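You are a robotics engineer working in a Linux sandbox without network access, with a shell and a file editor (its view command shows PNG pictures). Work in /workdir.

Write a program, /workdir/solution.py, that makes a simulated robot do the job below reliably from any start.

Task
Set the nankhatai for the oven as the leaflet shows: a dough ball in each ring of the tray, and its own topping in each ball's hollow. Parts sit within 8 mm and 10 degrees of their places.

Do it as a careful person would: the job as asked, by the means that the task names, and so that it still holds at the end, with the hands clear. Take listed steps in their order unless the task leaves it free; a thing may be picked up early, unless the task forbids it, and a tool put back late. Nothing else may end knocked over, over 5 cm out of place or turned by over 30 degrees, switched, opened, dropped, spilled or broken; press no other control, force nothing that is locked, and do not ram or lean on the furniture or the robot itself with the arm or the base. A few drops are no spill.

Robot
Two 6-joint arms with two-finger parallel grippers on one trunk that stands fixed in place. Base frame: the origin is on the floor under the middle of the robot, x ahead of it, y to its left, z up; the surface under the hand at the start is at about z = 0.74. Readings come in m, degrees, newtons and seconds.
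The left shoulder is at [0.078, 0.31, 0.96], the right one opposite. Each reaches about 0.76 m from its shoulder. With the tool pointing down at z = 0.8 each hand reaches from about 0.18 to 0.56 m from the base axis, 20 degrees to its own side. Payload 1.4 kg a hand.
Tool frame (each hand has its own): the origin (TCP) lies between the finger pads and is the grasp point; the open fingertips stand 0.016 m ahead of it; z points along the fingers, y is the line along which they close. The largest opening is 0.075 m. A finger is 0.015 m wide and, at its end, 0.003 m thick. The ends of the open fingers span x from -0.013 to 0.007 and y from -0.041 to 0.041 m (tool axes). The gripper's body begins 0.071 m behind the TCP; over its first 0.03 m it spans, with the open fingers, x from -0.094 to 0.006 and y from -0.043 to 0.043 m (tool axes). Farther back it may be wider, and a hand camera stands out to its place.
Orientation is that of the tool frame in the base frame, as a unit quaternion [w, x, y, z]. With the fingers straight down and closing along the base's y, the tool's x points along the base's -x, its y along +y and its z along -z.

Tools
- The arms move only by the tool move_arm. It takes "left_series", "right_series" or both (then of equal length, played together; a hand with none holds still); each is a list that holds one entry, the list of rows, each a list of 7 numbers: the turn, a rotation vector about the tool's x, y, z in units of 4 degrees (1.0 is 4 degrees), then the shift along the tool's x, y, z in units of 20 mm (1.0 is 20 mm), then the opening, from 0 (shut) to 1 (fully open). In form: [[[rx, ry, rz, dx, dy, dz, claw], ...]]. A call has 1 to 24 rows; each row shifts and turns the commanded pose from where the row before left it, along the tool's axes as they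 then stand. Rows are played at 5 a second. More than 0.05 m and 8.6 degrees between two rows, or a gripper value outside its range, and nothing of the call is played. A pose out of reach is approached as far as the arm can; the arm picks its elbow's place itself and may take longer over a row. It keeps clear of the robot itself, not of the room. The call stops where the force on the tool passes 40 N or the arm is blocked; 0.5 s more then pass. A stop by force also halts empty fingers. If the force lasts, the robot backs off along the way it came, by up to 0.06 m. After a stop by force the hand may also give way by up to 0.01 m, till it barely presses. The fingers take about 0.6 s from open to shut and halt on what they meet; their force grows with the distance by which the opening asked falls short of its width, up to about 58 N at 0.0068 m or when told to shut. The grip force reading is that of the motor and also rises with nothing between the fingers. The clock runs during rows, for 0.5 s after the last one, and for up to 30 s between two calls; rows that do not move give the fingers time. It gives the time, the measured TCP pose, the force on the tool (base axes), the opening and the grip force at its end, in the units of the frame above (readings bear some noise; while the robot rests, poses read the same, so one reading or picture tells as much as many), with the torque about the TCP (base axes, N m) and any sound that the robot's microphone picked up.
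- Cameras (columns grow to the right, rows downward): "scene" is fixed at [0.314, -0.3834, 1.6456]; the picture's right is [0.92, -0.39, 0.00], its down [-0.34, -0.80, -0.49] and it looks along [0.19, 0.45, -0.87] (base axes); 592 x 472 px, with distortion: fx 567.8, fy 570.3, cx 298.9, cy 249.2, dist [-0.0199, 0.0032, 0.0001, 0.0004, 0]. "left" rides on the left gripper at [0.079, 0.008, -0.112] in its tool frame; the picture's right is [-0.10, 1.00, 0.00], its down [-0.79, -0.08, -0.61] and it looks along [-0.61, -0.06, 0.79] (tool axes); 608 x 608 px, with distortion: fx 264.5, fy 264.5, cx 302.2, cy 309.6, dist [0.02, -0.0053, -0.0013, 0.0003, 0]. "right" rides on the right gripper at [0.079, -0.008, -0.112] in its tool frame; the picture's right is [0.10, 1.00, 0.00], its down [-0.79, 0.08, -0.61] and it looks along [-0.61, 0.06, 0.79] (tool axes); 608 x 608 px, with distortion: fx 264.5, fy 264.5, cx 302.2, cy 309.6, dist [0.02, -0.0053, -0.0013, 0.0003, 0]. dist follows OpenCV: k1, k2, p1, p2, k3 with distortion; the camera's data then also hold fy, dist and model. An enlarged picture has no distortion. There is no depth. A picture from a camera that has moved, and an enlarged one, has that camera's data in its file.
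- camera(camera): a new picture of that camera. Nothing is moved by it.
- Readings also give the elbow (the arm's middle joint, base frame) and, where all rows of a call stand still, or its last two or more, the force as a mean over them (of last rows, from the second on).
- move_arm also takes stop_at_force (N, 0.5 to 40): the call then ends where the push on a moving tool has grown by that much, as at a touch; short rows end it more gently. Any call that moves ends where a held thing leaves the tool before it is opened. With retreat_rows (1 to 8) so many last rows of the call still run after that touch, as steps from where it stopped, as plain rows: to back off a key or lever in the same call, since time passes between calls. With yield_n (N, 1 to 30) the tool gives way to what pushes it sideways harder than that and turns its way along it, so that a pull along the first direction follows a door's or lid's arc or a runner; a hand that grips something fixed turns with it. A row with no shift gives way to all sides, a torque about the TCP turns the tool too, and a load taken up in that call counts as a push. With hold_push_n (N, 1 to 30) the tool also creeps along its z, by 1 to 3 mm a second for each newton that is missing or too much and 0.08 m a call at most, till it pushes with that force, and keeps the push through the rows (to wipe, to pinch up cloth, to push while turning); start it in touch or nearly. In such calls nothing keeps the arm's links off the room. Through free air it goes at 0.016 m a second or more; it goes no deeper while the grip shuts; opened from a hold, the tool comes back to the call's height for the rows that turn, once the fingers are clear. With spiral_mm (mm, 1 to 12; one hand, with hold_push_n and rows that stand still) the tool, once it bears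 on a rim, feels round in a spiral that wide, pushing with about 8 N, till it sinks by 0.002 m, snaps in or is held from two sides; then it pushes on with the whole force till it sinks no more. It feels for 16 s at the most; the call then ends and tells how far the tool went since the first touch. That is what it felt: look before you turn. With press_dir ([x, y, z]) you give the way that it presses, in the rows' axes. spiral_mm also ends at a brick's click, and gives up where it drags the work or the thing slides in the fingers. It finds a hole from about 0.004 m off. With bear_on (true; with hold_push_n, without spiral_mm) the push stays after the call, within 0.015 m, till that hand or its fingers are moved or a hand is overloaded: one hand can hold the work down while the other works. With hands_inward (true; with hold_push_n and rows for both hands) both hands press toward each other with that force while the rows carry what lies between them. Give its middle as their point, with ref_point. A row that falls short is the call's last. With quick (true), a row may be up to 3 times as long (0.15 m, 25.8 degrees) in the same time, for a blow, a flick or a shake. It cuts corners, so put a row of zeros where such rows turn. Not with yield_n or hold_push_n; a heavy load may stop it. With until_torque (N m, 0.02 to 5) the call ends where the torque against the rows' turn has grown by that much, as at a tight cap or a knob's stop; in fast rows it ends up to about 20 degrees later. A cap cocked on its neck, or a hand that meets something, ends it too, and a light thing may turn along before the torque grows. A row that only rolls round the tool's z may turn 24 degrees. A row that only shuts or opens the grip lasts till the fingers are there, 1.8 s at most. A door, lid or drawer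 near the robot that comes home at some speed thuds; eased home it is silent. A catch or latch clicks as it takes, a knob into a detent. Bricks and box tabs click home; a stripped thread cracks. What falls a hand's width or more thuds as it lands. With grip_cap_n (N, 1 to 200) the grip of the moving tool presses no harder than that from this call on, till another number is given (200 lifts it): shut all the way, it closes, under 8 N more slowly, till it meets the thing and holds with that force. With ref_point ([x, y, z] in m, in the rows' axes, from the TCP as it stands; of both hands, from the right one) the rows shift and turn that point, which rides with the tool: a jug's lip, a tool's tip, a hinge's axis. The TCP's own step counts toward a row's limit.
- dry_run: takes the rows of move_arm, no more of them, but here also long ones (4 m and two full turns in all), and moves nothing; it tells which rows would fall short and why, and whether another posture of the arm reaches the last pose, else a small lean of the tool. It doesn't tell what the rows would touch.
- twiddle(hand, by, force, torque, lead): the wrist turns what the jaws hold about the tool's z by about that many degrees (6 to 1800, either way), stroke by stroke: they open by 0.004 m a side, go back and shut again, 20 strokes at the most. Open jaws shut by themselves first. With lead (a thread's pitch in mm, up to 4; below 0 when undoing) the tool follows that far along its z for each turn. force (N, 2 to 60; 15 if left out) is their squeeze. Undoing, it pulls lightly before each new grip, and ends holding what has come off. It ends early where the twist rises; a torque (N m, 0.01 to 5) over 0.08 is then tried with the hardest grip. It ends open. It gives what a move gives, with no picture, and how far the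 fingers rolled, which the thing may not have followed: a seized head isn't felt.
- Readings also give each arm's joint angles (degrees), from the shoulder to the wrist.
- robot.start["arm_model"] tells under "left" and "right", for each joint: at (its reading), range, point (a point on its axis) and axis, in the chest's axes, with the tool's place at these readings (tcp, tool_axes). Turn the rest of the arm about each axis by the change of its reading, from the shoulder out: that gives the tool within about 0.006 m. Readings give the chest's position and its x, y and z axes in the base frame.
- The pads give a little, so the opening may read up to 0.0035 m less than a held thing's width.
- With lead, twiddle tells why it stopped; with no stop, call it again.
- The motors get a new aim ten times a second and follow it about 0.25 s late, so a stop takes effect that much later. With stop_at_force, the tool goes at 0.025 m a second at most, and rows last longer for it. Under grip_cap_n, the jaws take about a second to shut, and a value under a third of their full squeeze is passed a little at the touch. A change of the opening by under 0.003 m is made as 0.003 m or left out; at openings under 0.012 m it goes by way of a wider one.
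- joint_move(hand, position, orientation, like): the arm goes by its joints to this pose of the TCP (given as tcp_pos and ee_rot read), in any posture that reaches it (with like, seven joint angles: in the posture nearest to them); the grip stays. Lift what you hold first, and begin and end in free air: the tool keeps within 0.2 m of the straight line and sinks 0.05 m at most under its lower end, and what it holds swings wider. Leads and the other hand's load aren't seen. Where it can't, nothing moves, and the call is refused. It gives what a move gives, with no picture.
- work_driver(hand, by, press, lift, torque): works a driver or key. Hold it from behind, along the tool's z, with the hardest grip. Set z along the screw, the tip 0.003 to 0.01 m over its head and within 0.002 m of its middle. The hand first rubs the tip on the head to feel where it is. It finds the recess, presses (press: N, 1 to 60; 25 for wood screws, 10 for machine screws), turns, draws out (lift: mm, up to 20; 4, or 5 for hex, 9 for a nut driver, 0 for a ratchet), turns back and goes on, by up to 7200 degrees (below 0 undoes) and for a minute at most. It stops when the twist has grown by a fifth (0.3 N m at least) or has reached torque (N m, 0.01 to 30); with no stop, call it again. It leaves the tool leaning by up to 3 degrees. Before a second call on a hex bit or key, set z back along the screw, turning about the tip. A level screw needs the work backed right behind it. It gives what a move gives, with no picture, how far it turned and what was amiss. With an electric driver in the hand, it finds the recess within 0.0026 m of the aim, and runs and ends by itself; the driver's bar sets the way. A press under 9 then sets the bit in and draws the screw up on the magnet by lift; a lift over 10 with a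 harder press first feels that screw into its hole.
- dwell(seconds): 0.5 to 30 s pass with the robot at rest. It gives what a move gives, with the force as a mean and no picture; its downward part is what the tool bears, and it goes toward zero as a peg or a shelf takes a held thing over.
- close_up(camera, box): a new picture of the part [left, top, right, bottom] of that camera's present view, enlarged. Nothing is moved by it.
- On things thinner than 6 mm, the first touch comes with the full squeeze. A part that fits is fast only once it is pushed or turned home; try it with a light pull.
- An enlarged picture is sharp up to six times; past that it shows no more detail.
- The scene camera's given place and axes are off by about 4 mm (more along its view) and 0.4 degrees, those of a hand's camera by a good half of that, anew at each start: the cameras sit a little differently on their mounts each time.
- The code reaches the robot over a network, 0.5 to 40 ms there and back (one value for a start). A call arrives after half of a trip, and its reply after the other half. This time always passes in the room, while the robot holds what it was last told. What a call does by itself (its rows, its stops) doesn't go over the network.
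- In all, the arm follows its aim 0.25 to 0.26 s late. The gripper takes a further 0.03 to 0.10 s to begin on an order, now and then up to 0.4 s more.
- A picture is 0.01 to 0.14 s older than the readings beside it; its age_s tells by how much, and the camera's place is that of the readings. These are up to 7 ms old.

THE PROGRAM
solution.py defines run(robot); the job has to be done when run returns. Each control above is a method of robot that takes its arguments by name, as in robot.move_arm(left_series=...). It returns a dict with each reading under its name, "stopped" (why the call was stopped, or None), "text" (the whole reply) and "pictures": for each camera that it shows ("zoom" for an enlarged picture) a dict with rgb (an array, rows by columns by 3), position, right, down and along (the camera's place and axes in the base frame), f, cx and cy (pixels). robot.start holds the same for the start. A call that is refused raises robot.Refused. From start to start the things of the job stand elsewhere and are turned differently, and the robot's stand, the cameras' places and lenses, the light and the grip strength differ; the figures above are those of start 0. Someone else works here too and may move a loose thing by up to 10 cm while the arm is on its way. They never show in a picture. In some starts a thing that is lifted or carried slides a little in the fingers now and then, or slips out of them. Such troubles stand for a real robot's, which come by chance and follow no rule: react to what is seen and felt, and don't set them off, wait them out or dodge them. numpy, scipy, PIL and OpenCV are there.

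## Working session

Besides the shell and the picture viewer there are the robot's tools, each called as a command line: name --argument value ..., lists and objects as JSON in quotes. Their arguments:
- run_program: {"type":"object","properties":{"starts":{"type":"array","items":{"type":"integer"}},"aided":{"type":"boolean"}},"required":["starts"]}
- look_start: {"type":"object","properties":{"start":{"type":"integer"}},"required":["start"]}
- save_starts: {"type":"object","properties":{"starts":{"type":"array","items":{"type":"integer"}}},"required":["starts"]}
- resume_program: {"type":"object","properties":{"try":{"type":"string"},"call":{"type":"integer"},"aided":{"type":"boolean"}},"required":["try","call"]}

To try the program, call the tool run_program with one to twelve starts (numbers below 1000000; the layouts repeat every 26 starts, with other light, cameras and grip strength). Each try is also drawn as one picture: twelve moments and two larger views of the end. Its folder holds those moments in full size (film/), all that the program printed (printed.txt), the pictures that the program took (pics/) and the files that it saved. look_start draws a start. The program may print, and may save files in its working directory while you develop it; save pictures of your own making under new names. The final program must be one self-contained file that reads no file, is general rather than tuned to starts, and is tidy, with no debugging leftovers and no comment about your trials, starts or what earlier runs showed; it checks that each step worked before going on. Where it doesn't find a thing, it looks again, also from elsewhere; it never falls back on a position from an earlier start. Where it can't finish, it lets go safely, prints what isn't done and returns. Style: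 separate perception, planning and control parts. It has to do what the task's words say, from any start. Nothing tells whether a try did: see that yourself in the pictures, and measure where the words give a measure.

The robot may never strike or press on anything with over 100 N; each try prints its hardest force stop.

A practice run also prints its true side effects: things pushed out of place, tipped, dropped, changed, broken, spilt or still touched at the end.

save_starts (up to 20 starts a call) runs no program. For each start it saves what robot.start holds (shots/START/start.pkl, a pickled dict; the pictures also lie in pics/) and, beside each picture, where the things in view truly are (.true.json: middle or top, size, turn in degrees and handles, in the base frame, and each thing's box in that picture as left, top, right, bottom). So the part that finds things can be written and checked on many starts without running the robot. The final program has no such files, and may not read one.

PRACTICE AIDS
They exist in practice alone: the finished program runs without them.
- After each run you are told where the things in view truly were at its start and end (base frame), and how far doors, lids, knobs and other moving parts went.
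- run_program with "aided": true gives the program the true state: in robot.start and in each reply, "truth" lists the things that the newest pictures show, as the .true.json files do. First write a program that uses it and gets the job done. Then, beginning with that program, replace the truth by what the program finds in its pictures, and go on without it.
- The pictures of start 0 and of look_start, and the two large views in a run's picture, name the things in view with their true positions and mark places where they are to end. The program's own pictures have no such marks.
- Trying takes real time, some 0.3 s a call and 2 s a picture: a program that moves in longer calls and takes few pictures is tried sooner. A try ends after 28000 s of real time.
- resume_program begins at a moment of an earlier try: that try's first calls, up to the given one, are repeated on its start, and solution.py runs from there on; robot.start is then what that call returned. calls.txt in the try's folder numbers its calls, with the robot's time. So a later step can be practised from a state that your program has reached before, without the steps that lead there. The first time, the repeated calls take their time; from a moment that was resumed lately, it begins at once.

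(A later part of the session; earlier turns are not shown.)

```bash
cd /workdir && ls && wc -l src/*.py && cat src/c_model.py && cat src/d_percept.py
```

```text
__pycache__
build.sh
dev
mont.py
pics
runs
shots
solution.py
src
src_bak_026
src_bak_029
src_bak_030
src_bak_031
start0
stats.py
viz
   120 src/a_base.py
    78 src/b_shapes.py
   121 src/c_model.py
   181 src/d_percept.py
   268 src/d_percept2.py
   150 src/d_percept3.py
   212 src/e_world.py
   137 src/f_plan.py
   297 src/f_plan2.py
   180 src/g_control.py
   440 src/h_job.py
  2184 total

# ======================================================================================
# Arm model
# ======================================================================================

# The ranges of the joints; the first is cut short where the arm would swing into the other one at rest.
JOINT_LIMITS = DEG * np.array([[-148, -88, 16, -88, 2, -118], [59, 118, 150, 88, 178, 118]])
SHOULDER_OFFSET, UPPER_ARM, FOREARM, FOREARM_OFFSET, WRIST_LINK = 0.02, 0.264, 0.245, 0.06, 0.0741
WRIST_TO_TOOL = np.array([0.044, 0.0, 0.1663])
LEAST_ELBOW = 33 * DEG      # with a straighter elbow the hand is no longer where it is read
GEAR_PLAY = 0.16 * DEG
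OPEN = 0.075
FINGERTIP = np.array([0.0, 0.0, 0.016])
NO_LOAD = np.zeros((0, 3))      # a load is given by points of it in the tool's frame
CAMERA_MOUNTS = {"left": frame(spin([-0.4963, -0.5472, 1.6009]), [0.0798, 0.0078, -0.1131]),
                 "right": frame(spin([-0.5336, -0.4834, 1.4151]), [0.0793, -0.0076, -0.1114])}

# What the readings may be wrong by, as (expected, spread): joint zeros, sag per N m, gear play,
# slack that gravity takes up, the camera's mount and the arm's foot.
ARM_ERRORS = {
    "zero": (np.zeros(6), DEG * np.array([1.5, 2, 2, 3, 2, 3])),
    "sag": (DEG * np.array([0, 0.04, 0.02, 0.24, 0.22, 0]), DEG * np.array([0, 0.03, 0.05, 0.15, 0.2, 0])),
    "play": (DEG * np.array([-0.15, -0.05, 0, -0.01, -0.04, -0.03]), DEG * np.full(6, 0.04)),
    "slack": (DEG * np.array([0, 0, 0, 0.11, 0.11, 0]), DEG * np.array([0, 0, 0, 0.05, 0.05, 0])),
    "mount": (np.zeros(6), np.r_[[4 * MM] * 3, [0.3 * DEG] * 3]),
    "foot": (np.zeros(6), np.r_[[15 * MM] * 3, [1.5 * DEG] * 3]),
}


class ArmModel:
    """Kinematics of one arm, with the errors of its readings as far as they have been measured."""

    def __init__(self, side):
        self.side = side
        self.sign = -1 if side == "left" else 1
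        self.foot = np.array([0.06, -0.3 * self.sign, 0.96])
        self.nominal_mount = CAMERA_MOUNTS[side]
        self.sightings = []
        self._set_errors(np.zeros(6 * len(ARM_ERRORS)))

    def forward(self, joints):
        """The tool's pose of an arm without errors."""
        swing, upper = self.sign * joints[..., 0], joints[..., 1]
        fore = upper + joints[..., 2]
        wrist = fore + joints[..., 3]
        out = (SHOULDER_OFFSET + UPPER_ARM * np.sin(upper) + FOREARM * np.sin(fore)
               - FOREARM_OFFSET * np.cos(fore) + WRIST_LINK * np.sin(wrist))
        up = (UPPER_ARM * np.cos(upper) + FOREARM * np.cos(fore) + FOREARM_OFFSET * np.sin(fore)
              + WRIST_LINK * np.cos(wrist))
        rotation = (turn(2, swing) @ turn(1, wrist) @ turn(0, self.sign * (joints[..., 4] - np.pi / 2))
                    @ turn(2, self.sign * joints[..., 5]))
        centre = self.foot + np.stack([out * np.cos(swing), out * np.sin(swing), up], -1)
        return frame(rotation, centre + rotation @ WRIST_TO_TOOL)

    def backward(self, pose, least_elbow=0.0):
        """Joints of an arm without errors; for a pose that is too far, those that come nearest."""
        centre = apply(pose, -WRIST_TO_TOOL) - self.foot
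        swing = bearing(centre)
        local = turn(2, -swing) @ pose[..., :3, :3]
        wrist = np.arctan2(local[..., 0, 2], local[..., 2, 2]) % (2 * np.pi)
        out = length(centre[..., :2]) - SHOULDER_OFFSET - WRIST_LINK * np.sin(wrist)
        up = centre[..., 2] - WRIST_LINK * np.cos(wrist)
        link, crook = np.hypot(FOREARM, FOREARM_OFFSET), np.arctan2(FOREARM_OFFSET, FOREARM)
        bend = np.arccos(np.clip((out ** 2 + up ** 2 - UPPER_ARM ** 2 - link ** 2) / (2 * UPPER_ARM * link), -1, 1))
        bend = np.maximum(bend, least_elbow - crook)
        upper = np.arctan2(out, up) - np.arctan2(link * np.sin(bend), UPPER_ARM + link * np.cos(bend))
        return np.stack([self.sign * swing, upper, bend + crook, wrist - upper - bend - crook,
                         np.pi / 2 - self.sign * np.arcsin(np.clip(local[..., 1, 2], -1, 1)),
                         self.sign * np.arctan2(local[..., 1, 0], local[..., 1, 1])], -1)

    def tool_pose(self, joints, play):
        """Where the fingers really are when these joints are read."""
        return self._base @ self.forward(joints + self._joint_errors(joints, play))

    def camera_pose(self, joints, play):
        return self.tool_pose(joints, play) @ self.mount

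    def joints_for(self, pose, play=0.0):
        """The joint readings at which the fingers really have this pose."""
        real = self.backward(inverse(self._base) @ pose, 22 * DEG)
        joints = real - self._joint_errors(real, play)
        return real - self._joint_errors(joints, play)

    def reach_margin(self, pose):
        """By what angle the arm stays inside its ranges at this pose; negative if it cannot get there."""
        real, read = self.backward(pose), self.joints_for(pose)
        ranges = np.minimum(np.minimum(real, read) - JOINT_LIMITS[0], JOINT_LIMITS[1] - np.maximum(real, read))
        return np.minimum(ranges.min(-1) - 3 * DEG,
                          np.minimum(real[..., 2] - LEAST_ELBOW, read[..., 2] - LEAST_ELBOW + 7 * DEG))

    def learn(self, joints, play, camera, covariance):
        """Refits the errors to one more sighting: a camera pose that was measured at these joints."""
        covariance = covariance + np.diag(np.r_[[0.25 * MM] * 3, [0.04 * DEG] * 3] ** 2)
        self.sightings.append((joints, play, camera, np.linalg.inv(np.linalg.cholesky(covariance))))
        joints, play, cameras, weights = map(np.array, zip(*self.sightings))

        def misfit(errors):
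            self._set_errors(errors)
            off = (weights @ difference(self.camera_pose(joints, play), cameras)[..., None])[..., 0]
            size = np.maximum((off ** 2).sum(1, keepdims=True) / 30, 1e-9)
            return np.r_[(off * np.sqrt(np.log1p(size) / size if len(off) > 6 else 1)).ravel(), errors]

        self._set_errors(least_squares(misfit, self._errors, max_nfev=30).x)

    def _set_errors(self, errors):
        self._errors = errors
        self._error = {name: expected + spread * values
                       for (name, (expected, spread)), values in zip(ARM_ERRORS.items(), errors.reshape(-1, 6))}
        at_foot = frame(position=self.foot)
        self._base = nudged(at_foot, self._error["foot"]) @ inverse(at_foot)
        self.mount = nudged(self.nominal_mount, self._error["mount"])

    def _joint_errors(self, joints, play):
        upper, fore, wrist = np.moveaxis(np.cumsum(joints[..., 1:4], -1), -1, 0)
        torque = np.zeros_like(joints)
        torque[..., 4] = -0.65 * np.cos(joints[..., 4]) * np.cos(wrist)
        torque[..., 3] = (1.06 + 0.65 * np.sin(joints[..., 4])) * np.sin(wrist)
        torque[..., 2] = torque[..., 3] + 20.1 * (FOREARM * np.sin(fore) - FOREARM_OFFSET * np.cos(fore))
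        torque[..., 1] = torque[..., 2] + 31.9 * UPPER_ARM * np.sin(upper)
        error = self._error
        return error["zero"] + error["sag"] * torque + error["play"] * play + error["slack"] * np.tanh(torque / 0.06)

# ======================================================================================
# Perception
# ======================================================================================

class Picture:
    """A picture together with its camera's pose."""

    def __init__(self, data, pose=None, cast=None):
        self.rgb = np.asarray(data["rgb"], np.float32)
        self.cast = cast        # the liner's tint as this camera sees it
        self.focal = np.array([data["f"], data.get("fy", data["f"])])
        self.centre = np.array([data["cx"], data["cy"]])
        self.distortion = np.array(data.get("dist", np.zeros(5)), float)
        if pose is None:
            axes = np.array([data["right"], data["down"], data["along"]], float).T
            pose = frame(Rotation.from_matrix(axes).as_matrix(), data["position"])
        self.pose = pose

    def project(self, points):
        """Pixels (column, row) of points."""
        local = apply(inverse(self.pose), points)
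        x, y = np.moveaxis(local[..., :2] / np.maximum(local[..., 2:], 1e-3), -1, 0)
        k1, k2, p1, p2, k3 = self.distortion
        r2 = np.minimum(x * x + y * y, 4)
        gain = 1 + r2 * (k1 + r2 * (k2 + r2 * k3))
        return self.centre + self.focal * np.stack([x * gain + 2 * p1 * x * y + p2 * (r2 + 2 * x * x),
                                                    y * gain + 2 * p2 * x * y + p1 * (r2 + 2 * y * y)], -1)

    def sample(self, points):
        """Colours at a two-dimensional array of points; black outside the picture."""
        return cv2.remap(self.rgb, self.project(points).astype(np.float32), None, cv2.INTER_LINEAR)

    @property
    def eye(self):
        return self.pose[:3, 3]


class Grid:
    """Square cells over a part of the table; rows run along x and columns along y."""

    def __init__(self, low, high, cell=MM):
        self.low, self.cell = np.array(low, float), cell
        self.shape = tuple(np.ceil((np.array(high) - self.low) / cell).astype(int))

    def points(self, z):
        cells = np.stack(np.indices(self.shape), -1)
        return np.dstack([self.place(cells), np.full(self.shape, z)])

    def place(self, cells):
        return self.low + self.cell * np.asarray(cells)

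    def cells(self, points):
        cells = np.rint((points[..., :2] - self.low) / self.cell).astype(int)
        return np.clip(cells[..., 0], 0, self.shape[0] - 1), np.clip(cells[..., 1], 0, self.shape[1] - 1)


def disc(radius):
    """A round kernel; the radius is in pixels."""
    steps = np.arange(-int(radius), int(radius) + 1)
    return (np.hypot(steps[:, None], steps) <= radius + 0.01).astype(np.uint8)


def band_mean(image, inner, outer):
    """The mean of an image over the ring between two radii (pixels) round every pixel."""
    steps = np.arange(-int(outer), int(outer) + 1)
    radius = np.hypot(steps[:, None], steps)
    kernel = ((radius >= inner) & (radius <= outer)).astype(np.float32)
    return cv2.filter2D(image.astype(np.float32), -1, kernel / kernel.sum(), borderType=cv2.BORDER_CONSTANT)


def tray_pose(x, y, yaw):
    """The tray's frame on the liner. It looks alike after a half turn: its x is taken to the right."""
    return frame(turn(2, wrap(yaw + 100 * DEG, np.pi) - 100 * DEG), [x, y, LINER_Z])


def search_tray(picture, expected=None):
    """The rough pose of the tray by its printed rings, and how many of them show."""
    grid = Grid((0.28, -0.3), (0.76, 0.58))
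    view = picture.sample(grid.points(LINER_Z))
    paper = cv2.morphologyEx(view, cv2.MORPH_CLOSE, disc(4))
    ink = np.clip(5 * (1 - view[..., 0] / (paper[..., 0] + 1)) - 0.5, 0, 1) * (paper[..., 0] > 1.15 * paper[..., 2])
    radius = RING_RADIUS / grid.cell
    rings = 3 * band_mean(ink, radius - 3, radius + 3) - 3 * band_mean(ink, radius + 5, radius + 10)
    rings = np.clip(cv2.GaussianBlur(cv2.dilate(rings, disc(5)), (0, 0), 3), 0, 0.6)[::2, ::2] / 0.6
    padded = np.pad(rings, 60)
    places = grid.points(LINER_Z)[::2, ::2]
    doubt = 0 if expected is None else (length(places - expected[:3, 3]) / 0.06) ** 2
    best = (-np.inf, 0, None)
    for yaw in DEG * np.arange(-180, 0, 2):
        steps = 60 + np.rint(RINGS @ turn(2, yaw).T / (2 * grid.cell)).astype(int)
        count = sum(padded[i:i + rings.shape[0], j:j + rings.shape[1]] for i, j, _ in steps)
        score = count - doubt
        if expected is not None:
            score = score - (wrap(yaw - bearing(expected[:3, 0]), np.pi) / (15 * DEG)) ** 2
        cell = np.unravel_index(score.argmax(), score.shape)
        if score[cell] > best[0]:
            best = (score[cell], count[cell], tray_pose(*places[cell][:2], yaw))
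    return best[2], best[1]


def trace_rings(picture, tray, reach):
    """Points on the printed rings, searched for within `reach` of where the tray's pose puts them.

    Gives their rays in the camera's frame, their rings' numbers and the pixels to a metre there.
    """
    offsets = np.linspace(-reach, reach, 41)
    spokes = heading(np.linspace(0, 2 * np.pi, 48, endpoint=False))
    lines = RINGS[:, None, None] + spokes[None, :, None] * (RING_RADIUS + offsets)[:, None]
    lines = apply(tray, lines.reshape(-1, len(offsets), 3))
    colours = picture.sample(lines)
    light = colours[..., 0] + colours[..., 1]
    inside, outside, darkest = light[:, :4].mean(1), light[:, -4:].mean(1), light.min(1)
    paper = np.minimum(inside, outside)
    ink = np.maximum((0.75 * paper + 0.25 * darkest)[:, None] - light, 0) + 1e-9
    middle = ink @ offsets / ink.sum(1)
    spread = np.sqrt((ink * (offsets - middle[:, None]) ** 2).sum(1) / ink.sum(1))
    scale = length(picture.project(lines[:, -1]) - picture.project(lines[:, 0])) / (2 * reach)
    good = ((darkest < 0.8 * paper) & (abs(inside - outside) < 0.15 * paper) & (paper > 100)
            & (spread < np.hypot(0.9 * MM, 0.6 / np.maximum(scale, 1))) & (scale > 300)
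            & (colours[:, 0, 0] > 1.15 * colours[:, 0, 2]))
    points = lines[:, 0] + (lines[:, -1] - lines[:, 0]) * ((middle + reach) / (2 * reach))[:, None]
    return apply(inverse(picture.pose), points[good]), np.nonzero(good)[0] // len(spokes), scale[good]


def fit_rings(picture, tray, camera_doubt):
    """The camera's pose that makes the picture show the rings on `tray`, with its covariance, or None.

    `camera_doubt` gives six spreads by which the picture's own pose may be off.
    """
    given, change = picture.pose, np.zeros(6)
    centres = apply(tray, RINGS)
    for reach in MM * np.array([8, 8, 4, 3, 3]):
        picture.pose = nudged(given, change * camera_doubt)
        rays, numbers, scale = trace_rings(picture, tray, reach)
        picture.pose = given

        def misfit(trial):
            camera = nudged(given, trial * camera_doubt)
            way = rays @ camera[:3, :3].T
            points = camera[:3, 3] + way * ((LINER_Z - camera[2, 3]) / way[:, 2:])
            return np.r_[(length(points - centres[numbers]) - RING_RADIUS) * scale / 0.4, trial]

        fit = least_squares(misfit, change, loss="soft_l1")
        if len(rays) >= 25:     # balls in the rings leave few points with bare liner far to both sides
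            change = fit.x
    if len(rays) < 40 or np.median(abs(fit.fun)) > 0.8 or (np.bincount(numbers) >= 6).sum() < 3:
        return None
    covariance = np.linalg.inv(fit.jac.T @ fit.jac) * np.outer(camera_doubt, camera_doubt)
    return nudged(given, change * camera_doubt), covariance


def sight_camera(picture, tray):
    """The pose of a camera that may be some degrees off, measured on the rings of the tray."""
    seen, count = search_tray(picture, tray)
    if count < 2.5:
        return None
    if seen[:3, 0] @ tray[:3, 0] < 0:
        seen = seen @ frame(turn(2, np.pi))
    picture.pose = tray @ inverse(seen) @ picture.pose
    return fit_rings(picture, tray, np.r_[[40 * MM] * 3, [8 * DEG] * 3])


def measure_tray(picture, guess):
    """The tray's pose as a well-placed camera sees it near a guess, or None."""
    fit = fit_rings(picture, guess, np.r_[[10 * MM] * 2, 3 * MM, [0.3 * DEG] * 2, 3 * DEG])
    if fit is None:
        return None
    seen = picture.pose @ inverse(fit[0]) @ guess
    return frame(turn(2, bearing(seen[:3, 0])), at_height(picture.eye, seen[:3, 3], LINER_Z))


def find_tray(picture, expected=None, rings=5.0):
    """The tray's pose if at least so many of its rings show in the picture of a well-placed camera, or None."""
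    guess, count = search_tray(picture, expected)
    return measure_tray(picture, guess) if count >= rings else None


def is_same_tray(tray, other):
    return (length(tray[:3, 3] - other[:3, 3]) < 4 * MM
            and abs(wrap(bearing(tray[:3, 0]) - bearing(other[:3, 0]), np.pi)) < 2 * DEG)
```

```bash
cd /workdir && cat src/h_job.py
```

```text
# ======================================================================================
# The job
# ======================================================================================

RESTS = {"left": frame(hand_rotation(35 * DEG, 0), [0.25, 0.45, 0.88]),
         "right": frame(hand_rotation(-5 * DEG, 0), [0.28, -0.32, 0.88])}
SURVEY_LINES = np.array([0.37, 0.21, 0.0, -0.2, -0.34, -0.48])      # to the left of the tray's middle
CALIBRATION_VIEWS = 10
MOST_TRIES = 24         # moves of one part before the next step is begun without it
SHORT_MOVE = 0.1        # over which a part is carried low, without a look from above
CLEAR_LEAD = 10         # of a fit that leaves no doubt about how a part lies
# What a part's pose in the fingers may be off by, along and about the tool's axes.
JUST_TAKEN = (MM * np.array([0.3, 1.5, 0.3]), DEG * np.array([2, 1, 2]))
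UNCHANGED = (0.2 * MM, 0.3 * DEG)
SLID = (MM * np.array([4, 0.3, 4]), DEG * np.array([1, 20, 1]))


class Unfinished(Exception):
    """The job cannot go on."""


class TrayMoved(Exception):
    """The tray is no longer where it was measured."""


class Scout:
    """Moves the cameras about to find out where things are. One arm is out at a time; the other rests."""

    def __init__(self, robot):
        self.robot = robot
        self.rng = np.random.default_rng(0)
        self.arms = {side: Arm(robot, side) for side in RESTS}
        self.out = set(RESTS)
        self.unknown_terrain = Terrain(CLUTTER_Z + 5 * MM)
        self.world = None

    def terrain(self):
        return self.world.terrain() if self.world else self.unknown_terrain

    def park(self, keep=None):
        for side in sorted(self.out - {keep}):
            if self.arms[side].travel(RESTS[side], self.terrain(), OPEN):
                self.out.discard(side)

    def arm(self, side):
        self.park(keep=side)
        self.out.add(side)
        return self.arms[side]

    def arm_near(self, point):
        ways = {side: length(point - arm.model.foot) - 0.08 * (side in self.out) for side, arm in self.arms.items()}
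        return self.arm(min(ways, key=ways.get))

    def look_over(self, arm, centre, radius, terrain):
        """Takes the camera to where it looks down on a patch of the table, if there is such a place."""
        loaded = len(arm.load) > 0
        opening = arm.opening if loaded else OPEN
        pose = plan_overview(arm.model, arm.joints, centre, radius, terrain, self.rng, opening, arm.load)
        if pose is not None:
            arm.travel(pose, terrain, None if loaded else OPEN)

    def locate_tray(self):
        """The tray's pose, from the scene camera or from a hand; the hands see it better once they are calibrated."""
        for side in ("left", "right", "left", "right", None) if self.world else (None, None, "left", "right"):
            if side:
                middle = self.world.tray[:3, 3] if self.world else np.array([0.52, 0.13, LINER_Z])
                self.look_over(self.arm(side), middle, 0.22, self.unknown_terrain)
                picture = self.arms[side].picture()
            else:
                self.park()
                picture = Picture(self.robot.camera(camera="scene")["pictures"]["scene"])
            tray = find_tray(picture)
            if tray is not None:
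                return tray
        raise Unfinished("the tray was not found")

    def calibrate(self, arm, tray):
        """Measures the errors of an arm's readings, and its camera's colour cast, on the rings of the tray."""
        model, tints = arm.model, []
        for _ in range(2 * CALIBRATION_VIEWS):
            pose = plan_calibration_view(model, arm.joints, tray, self.unknown_terrain, self.rng)
            if pose is None:
                continue
            arm.travel(pose, self.unknown_terrain, OPEN)
            picture = arm.picture()
            sighting = sight_camera(picture, tray)
            if sighting:
                model.learn(arm.joints, arm.play, *sighting)
                picture.pose, centres = sighting[0], apply(tray, RINGS)
                seen = in_sight(model.mount, apply(inverse(arm.pose), centres))
                tints += list(tint(picture.sample(centres[None])[0, seen]))
            if len(model.sightings) == CALIBRATION_VIEWS:
                arm.cast = np.median(tints, 0)
                return
        raise Unfinished(f"the {arm.side} camera did not see the tray's rings")

    def prepare(self):
        """Calibrates both arms on a tray that stays where it is meanwhile, and surveys the table."""
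        tray = self.locate_tray()
        for _ in range(3):
            for side in self.arms:
                self.arms[side].model = ArmModel(side)
                self.calibrate(self.arm(side), tray)
            before, tray = tray, self.locate_tray()
            if is_same_tray(tray, before):
                return self.survey(before)
        raise Unfinished("the tray does not stay in its place")

    def survey(self, tray, wide=False):
        """Looks over the tray and the boards beside it, or over all the table in reach, and maps what is there."""
        across = np.arange(0.66, -0.45, -0.13) if wide else np.maximum(tray[1, 3] + SURVEY_LINES, -0.42)
        ahead = np.array([0.3, 0.45, 0.6]) + self.rng.uniform(-0.03, 0.03) if wide else np.array([0.4, 0.61])
        views = []
        for number, y in enumerate(across):
            for x in ahead[::(-1) ** number]:
                centre = np.array([x, y, BOARD_Z])
                arm = self.arm_near(centre)
                self.look_over(arm, centre, 0.12, self.unknown_terrain)
                views.append(arm.view())
        world = self.world or World()
        world.arrange(tray, *map_table(views, tray))
        world.mirages.clear()
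        world.observe(*views)
        self.world = world

    def glance(self, arm):
        """Takes in what a camera sees from where it is."""
        view = arm.view()
        tray = find_tray(view.picture, self.world.tray, 2.5)
        if tray is not None and not is_same_tray(tray, self.world.tray):
            raise TrayMoved
        self.world.observe(view)

    def follow_tray(self):
        """Measures the tray anew. If it has moved, so may everything on it and next to it."""
        tray = self.locate_tray()
        if not is_same_tray(tray, self.world.tray):
            self.world.parts.clear()
            self.survey(tray)

    def look_closely(self, arm, part, earlier=()):
        """Takes the camera to where it sees a part well, from another side than the earlier ones. Whether it did."""
        pose = plan_close_look(arm.model, arm.joints, part, earlier, self.world, self.rng)
        return pose is not None and arm.travel(pose, self.terrain(), OPEN)

    def outline(self, arm, part, centre):
        """What can be trusted of the outline of a part that is expected at this place, or None."""
        outline = arm.outline(part.kind, centre)
        return outline and self.world.trim(outline, part)

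    def inspect(self, part):
        """Measures a part from close by and from several sides. One that is not there is forgotten."""
        arm, outlines, ways, fit = self.arm_near(part.centre), [], [], None
        part.exact = False
        for _ in range(5):
            if not self.look_closely(arm, part, ways):
                continue
            ways.append(unit(arm.camera_pose[:3, 3] - part.centre))
            outline = self.outline(arm, part, part.centre)
            if len(ways) == 1 or outline is None:
                self.glance(arm)
                if part not in self.world.parts:
                    return
            if outline is None:
                if len(ways) > 1 and not outlines:
                    break
                continue
            outlines.append(outline)
            if len(outlines) > 1:
                trial = fit_part(part.shape, outlines[-3:], part.pose)
                if trial.matches and not self.world.floats(part, trial.pose):
                    fit, eye = trial, outline.eye
                    if fit.lead > CLEAR_LEAD:
                        break
        if fit:
            self.world.record(part, fit.pose, eye)
        else:
            self.world.parts.remove(part)
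            self.world.mirages.append(part)

    def remeasure(self, arm, part):
        """Where a measured part shows from the camera's present place; None if it is not as it was."""
        outline = self.outline(arm, part, part.centre)
        pose = outline and refit_part(part.shape, outline, part.pose, pose_doubt(1.5 * MM, 1.5 * DEG))
        if pose is None or lies_differently(part.shape, pose, part.pose) > 6 * DEG:
            return None
        return frame(part.pose[:3, :3], pose[:3, 3]) if length(pose[:3, 3] - part.centre) < 3.5 * MM else None

    def review(self):
        """Looks once more at every part on the tray, and measures anew whatever has changed."""
        for ring in range(len(RINGS)):
            centre = apply(self.world.tray, RINGS[ring])
            parts = [part for part in self.world.parts if length((part.centre - centre)[:2]) < RING_RADIUS]
            if parts:
                arm = self.arm_near(centre)
                self.look_closely(arm, max(parts, key=lambda part: part.centre[2]))
                self.glance(arm)
                for part in [part for part in parts if not part.exact or self.remeasure(arm, part) is None]:
                    if part in self.world.parts:
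                        self.inspect(part)


class Transfer:
    """Carries out one move of a part, and checks each stage of it."""

    def __init__(self, scout, part, move):
        self.scout, self.world, self.part, self.move = scout, scout.world, part, move
        self.arm = scout.arm(move.side)
        self.source = None      # while the fingers are shut on the part: the tool's pose at which it was taken

    def run(self):
        """Whether the part was taken and set down. In any case the hand ends empty and clear of the table."""
        try:
            return self.take() and self.deliver()
        finally:
            self.back_out()

    def take(self):
        """Shuts the fingers on the part, if that is still as it was measured."""
        arm, part, grasp, terrain = self.arm, self.part, self.move.grasp, self.world.terrain()
        hover = hover_over(part.pose @ grasp.holds, terrain, hand_points(grasp.openings))
        seen = self.scout.remeasure(arm, part) if arm.travel(hover, terrain, grasp.openings) else None
        part.exact = False
        bound = (1.5 if part.shape is BALL else 0.8) * MM
        if seen is None or not arm.settle(seen @ grasp.holds, max(bound, MM), bound, 1.2 * MM):
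            return False
        if not self.pinch():
            return False
        self.source = arm.pose
        self.world.parts.remove(part)
        line = self.source[:3, 1]
        self.hold(shifted(seen, line * (line @ (self.source[:3, 3] - seen[:3, 3]))))
        self.measure_hold(JUST_TAKEN)
        return True

    def pinch(self):
        """Shuts the fingers just so far that they bear on the part. Whether they do; dough is too soft to tell."""
        arm, part, grasp = self.arm, self.part, self.move.grasp
        squeeze = part.shape.squeeze * (1 - 0.4 * grasp.holds[2, 1] ** 2)       # flat faces give less
        for tighter in MM * np.arange(3) + MM * (part.shape is BALL and part.failures > 1):
            arm.set_opening(grasp.widths - squeeze - tighter)
            if part.shape is BALL or arm.grip_force > (0.5 if part.shape is CHERRY else 1.2):
                return True
            arm.set_opening(grasp.openings)
        return False

    def hold(self, pose):
        self.move = replace(self.move, grasp=replace(self.move.grasp, holds=inverse(pose) @ self.arm.pose))
        self.arm.load = apply(inverse(self.move.grasp.holds), self.part.shape.dots)

    def held_pose(self):
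        return self.arm.pose @ inverse(self.move.grasp.holds)

    def measure_hold(self, spreads=UNCHANGED):
        """Whether the part is in the fingers. Measures how it sits there: nearly as expected, or else slid."""
        arm, part, expected = self.arm, self.part, self.held_pose()
        outline = self.scout.outline(arm, part, expected[:3, 3])
        if outline and part.shape is not CHERRY:    # between the fingers its rim is too faint to be measured
            blurred = self.world.blends_in(part.kind, expected[:3, 3], outline.eye)
            for trial in [spreads] if blurred else [spreads, SLID]:
                pose = refit_part(part.shape, outline, expected, pose_doubt(*trial, arm.pose[:3, :3]))
                if pose is not None:
                    self.hold(pose)
                    return True
        return arm.grip_force > 1.5 or bool(outline and outline.offset(expected[:3, 3]) < part.shape.radius / 2 + MM)

    def deliver(self):
        """Carries the part to its setting, sees that both are as expected, and lets go."""
        arm, world = self.arm, self.world
        for _ in range(4):
            arm.rise(world.terrain())
            if length(self.move.release[:3, 3] - arm.pose[:3, 3]) > SHORT_MOVE:
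                self.scout.look_over(arm, self.move.setting[:3, 3], 0.06, world.terrain())
                if not self.check():
                    return False
            terrain = world.terrain()
            arm.travel(hover_over(self.move.release, terrain, hand_points(arm.opening, arm.load)), terrain)
            if not self.check():
                return False
            off = difference(arm.pose, self.move.release)
            if length(off[:2]) < 15 * MM and length(off[3:]) < 15 * DEG and self.set_down():
                return True
        return False

    def check(self):
        """Looks at the table and the fingers and adapts the move to both. Whether it can go on."""
        self.scout.glance(self.arm)
        move = self.measure_hold() and adapt_move(self.arm.model, self.world, self.part, self.move, self.scout.rng)
        self.move = move or self.move
        return bool(move)

    def set_down(self):
        """Lowers the part the last of the way and lets go, if it gets to its setting."""
        sideways = 3 * MM if self.move.ring is None else 1.5 * MM if self.part.shape is BALL else MM
        arrived = self.arm.settle(self.move.release, sideways, 1.2 * MM, DROP)
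        if arrived:
            self.let_go(self.held_pose())
        return arrived

    def let_go(self, pose):
        """Opens the fingers; the part is expected at this pose."""
        self.part.pose = pose
        self.world.parts.append(self.part)
        self.source, self.arm.load = None, NO_LOAD
        self.arm.set_opening(max(self.arm.opening, self.move.grasp.widths) + 2 * RELEASE_GAP)

    def back_out(self):
        """Puts a part that is still held back where it was, and lifts the open hand."""
        arm, terrain = self.arm, self.world.terrain()
        if self.source is not None:
            arm.rise(terrain)
            held = self.measure_hold()
            arm.travel(hover_over(self.source, terrain, hand_points(arm.opening, arm.load)), terrain)
            if held and self.measure_hold():
                arm.settle(shifted(self.source, DROP * UP), 1.5 * MM, 1.2 * MM, DROP)
            self.let_go(self.part.pose)
        arm.rise(self.world.terrain())


class Twist(Transfer):
    """Turns a ball just clear of the liner, so that the nut on it stays put."""

    def deliver(self):
        self.move.release = shifted(self.move.setting @ self.move.grasp.holds, DROP * UP)
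        return any(self.set_down() for _ in range(3))


class Job:
    def __init__(self, robot):
        self.scout = Scout(robot)

    @property
    def world(self):
        return self.scout.world

    def run(self):
        """Goes through the leaflet's steps and looks at the result; again if something is then missing."""
        self.scout.prepare()
        for _ in range(3):
            for _ in range(12):
                try:
                    for kind in ROWS:
                        self.fill_row(kind)
                    self.scout.review()
                    break
                except TrayMoved:
                    self.scout.follow_tray()
            if not self.missing():
                return

    def missing(self):
        """How many parts of each kind are not in their places."""
        parts = self.world.parts if self.world else []
        placed = Counter(part.kind for part in parts if self.world.ring_of(part) is not None)
        return Counter(dict.fromkeys(ROWS, 3)) - placed

    def fill_row(self, kind):
        """Does one step of the leaflet."""
        world, searches = self.world, 0
        for part in world.parts:
            part.tries = 0
        for _ in range(6 * MOST_TRIES):
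            places = world.open_places(kind)
            loose = [part for part in world.parts
                     if part.kind == kind and part.tries < MOST_TRIES and world.ring_of(part) is None]
            if not places or (not loose and searches == 2):
                return
            if not loose:
                self.scout.survey(world.tray, wide=searches > 0)
                searches += 1
                continue
            part = min(loose, key=lambda part: (part.tries // 5, not part.exact, -min(part.score, 0.9), part.centre[0]))
            if part.exact:
                self.advance(part, places)
            else:
                self.scout.inspect(part)

    def advance(self, part, places):
        """Takes a part one move nearer to one of these places, or clears the way for that."""
        world, part.tries = self.world, part.tries + 1
        for rider in world.riders(part):    # it goes along, and is found again afterwards
            world.parts.remove(rider)
        blockers = {ring: world.crowding(part, place[:3, 3], 4 * MM) for ring, place in places.items()}
        free = {ring: place for ring, place in places.items() if not blockers[ring]}
        if not free:
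            return self.clear_away(blockers[min(blockers)][0])
        move, ball = self.plan(plan_move, part, free), world.carrier(part)
        if ball and not part.shape.is_round and (move is None or move.ring is None or move.grasp.risks > 0.6):
            angle = wanted_twist(world.tray, ball, part)
            twist = self.plan(plan_twist, ball, part, angle) if angle else None
            if twist:
                return self.twist(ball, part, twist)
        move, neighbours = self.or_freeing(move, part), world.crowding(part, part.centre, 40 * MM)
        if move is None and neighbours and part.tries % 3 != 1:
            return self.clear_away(neighbours[part.tries // 3 % len(neighbours)])
        return self.transfer(part, move)

    def or_freeing(self, move, part):
        """A planned move, or one that only frees the part if its grasp is doubtful and that one's is better."""
        doubt = move.grasp.risks + 0.3 * part.failures if move else np.inf
        freeing = self.plan(plan_freeing, part) if doubt > 0.9 else None
        return freeing if freeing and freeing.grasp.risks + STEP_RISK < doubt else move

    def plan(self, planner, *arguments):
        return planner([arm.model for arm in self.scout.arms.values()], self.world, *arguments, self.scout.rng)

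    def transfer(self, part, move):
        """Makes a move, if there is one, and looks where the part then is."""
        part.failures = 0 if move and Transfer(self.scout, part, move).run() else part.failures + 1
        if part.failures in (2, 5):     # a board may have been pushed
            self.scout.survey(self.world.tray)
        if part in self.world.parts:
            self.scout.inspect(part)

    def twist(self, ball, nut, move):
        nut.exact = False
        Twist(self.scout, ball, move).run()
        for part in (ball, nut):
            if part in self.world.parts:
                self.scout.inspect(part)

    def clear_away(self, part):
        """Sets a part that is in the way down on a free spot, once it has been seen from close by."""
        if part.exact:
            self.transfer(part, self.or_freeing(self.plan(plan_move, part, {}), part))
        else:
            self.scout.inspect(part)


def run(robot):
    job = Job(robot)
    try:
        job.run()
    except (Unfinished, robot.Refused) as reason:
        print(f"stopped early: {reason}")
    job.scout.park()
    missing = ", ".join(f"{count} {kind}" for kind, count in job.missing().items())
    print(f"not in place: {missing}" if missing else "all parts are in place")
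```

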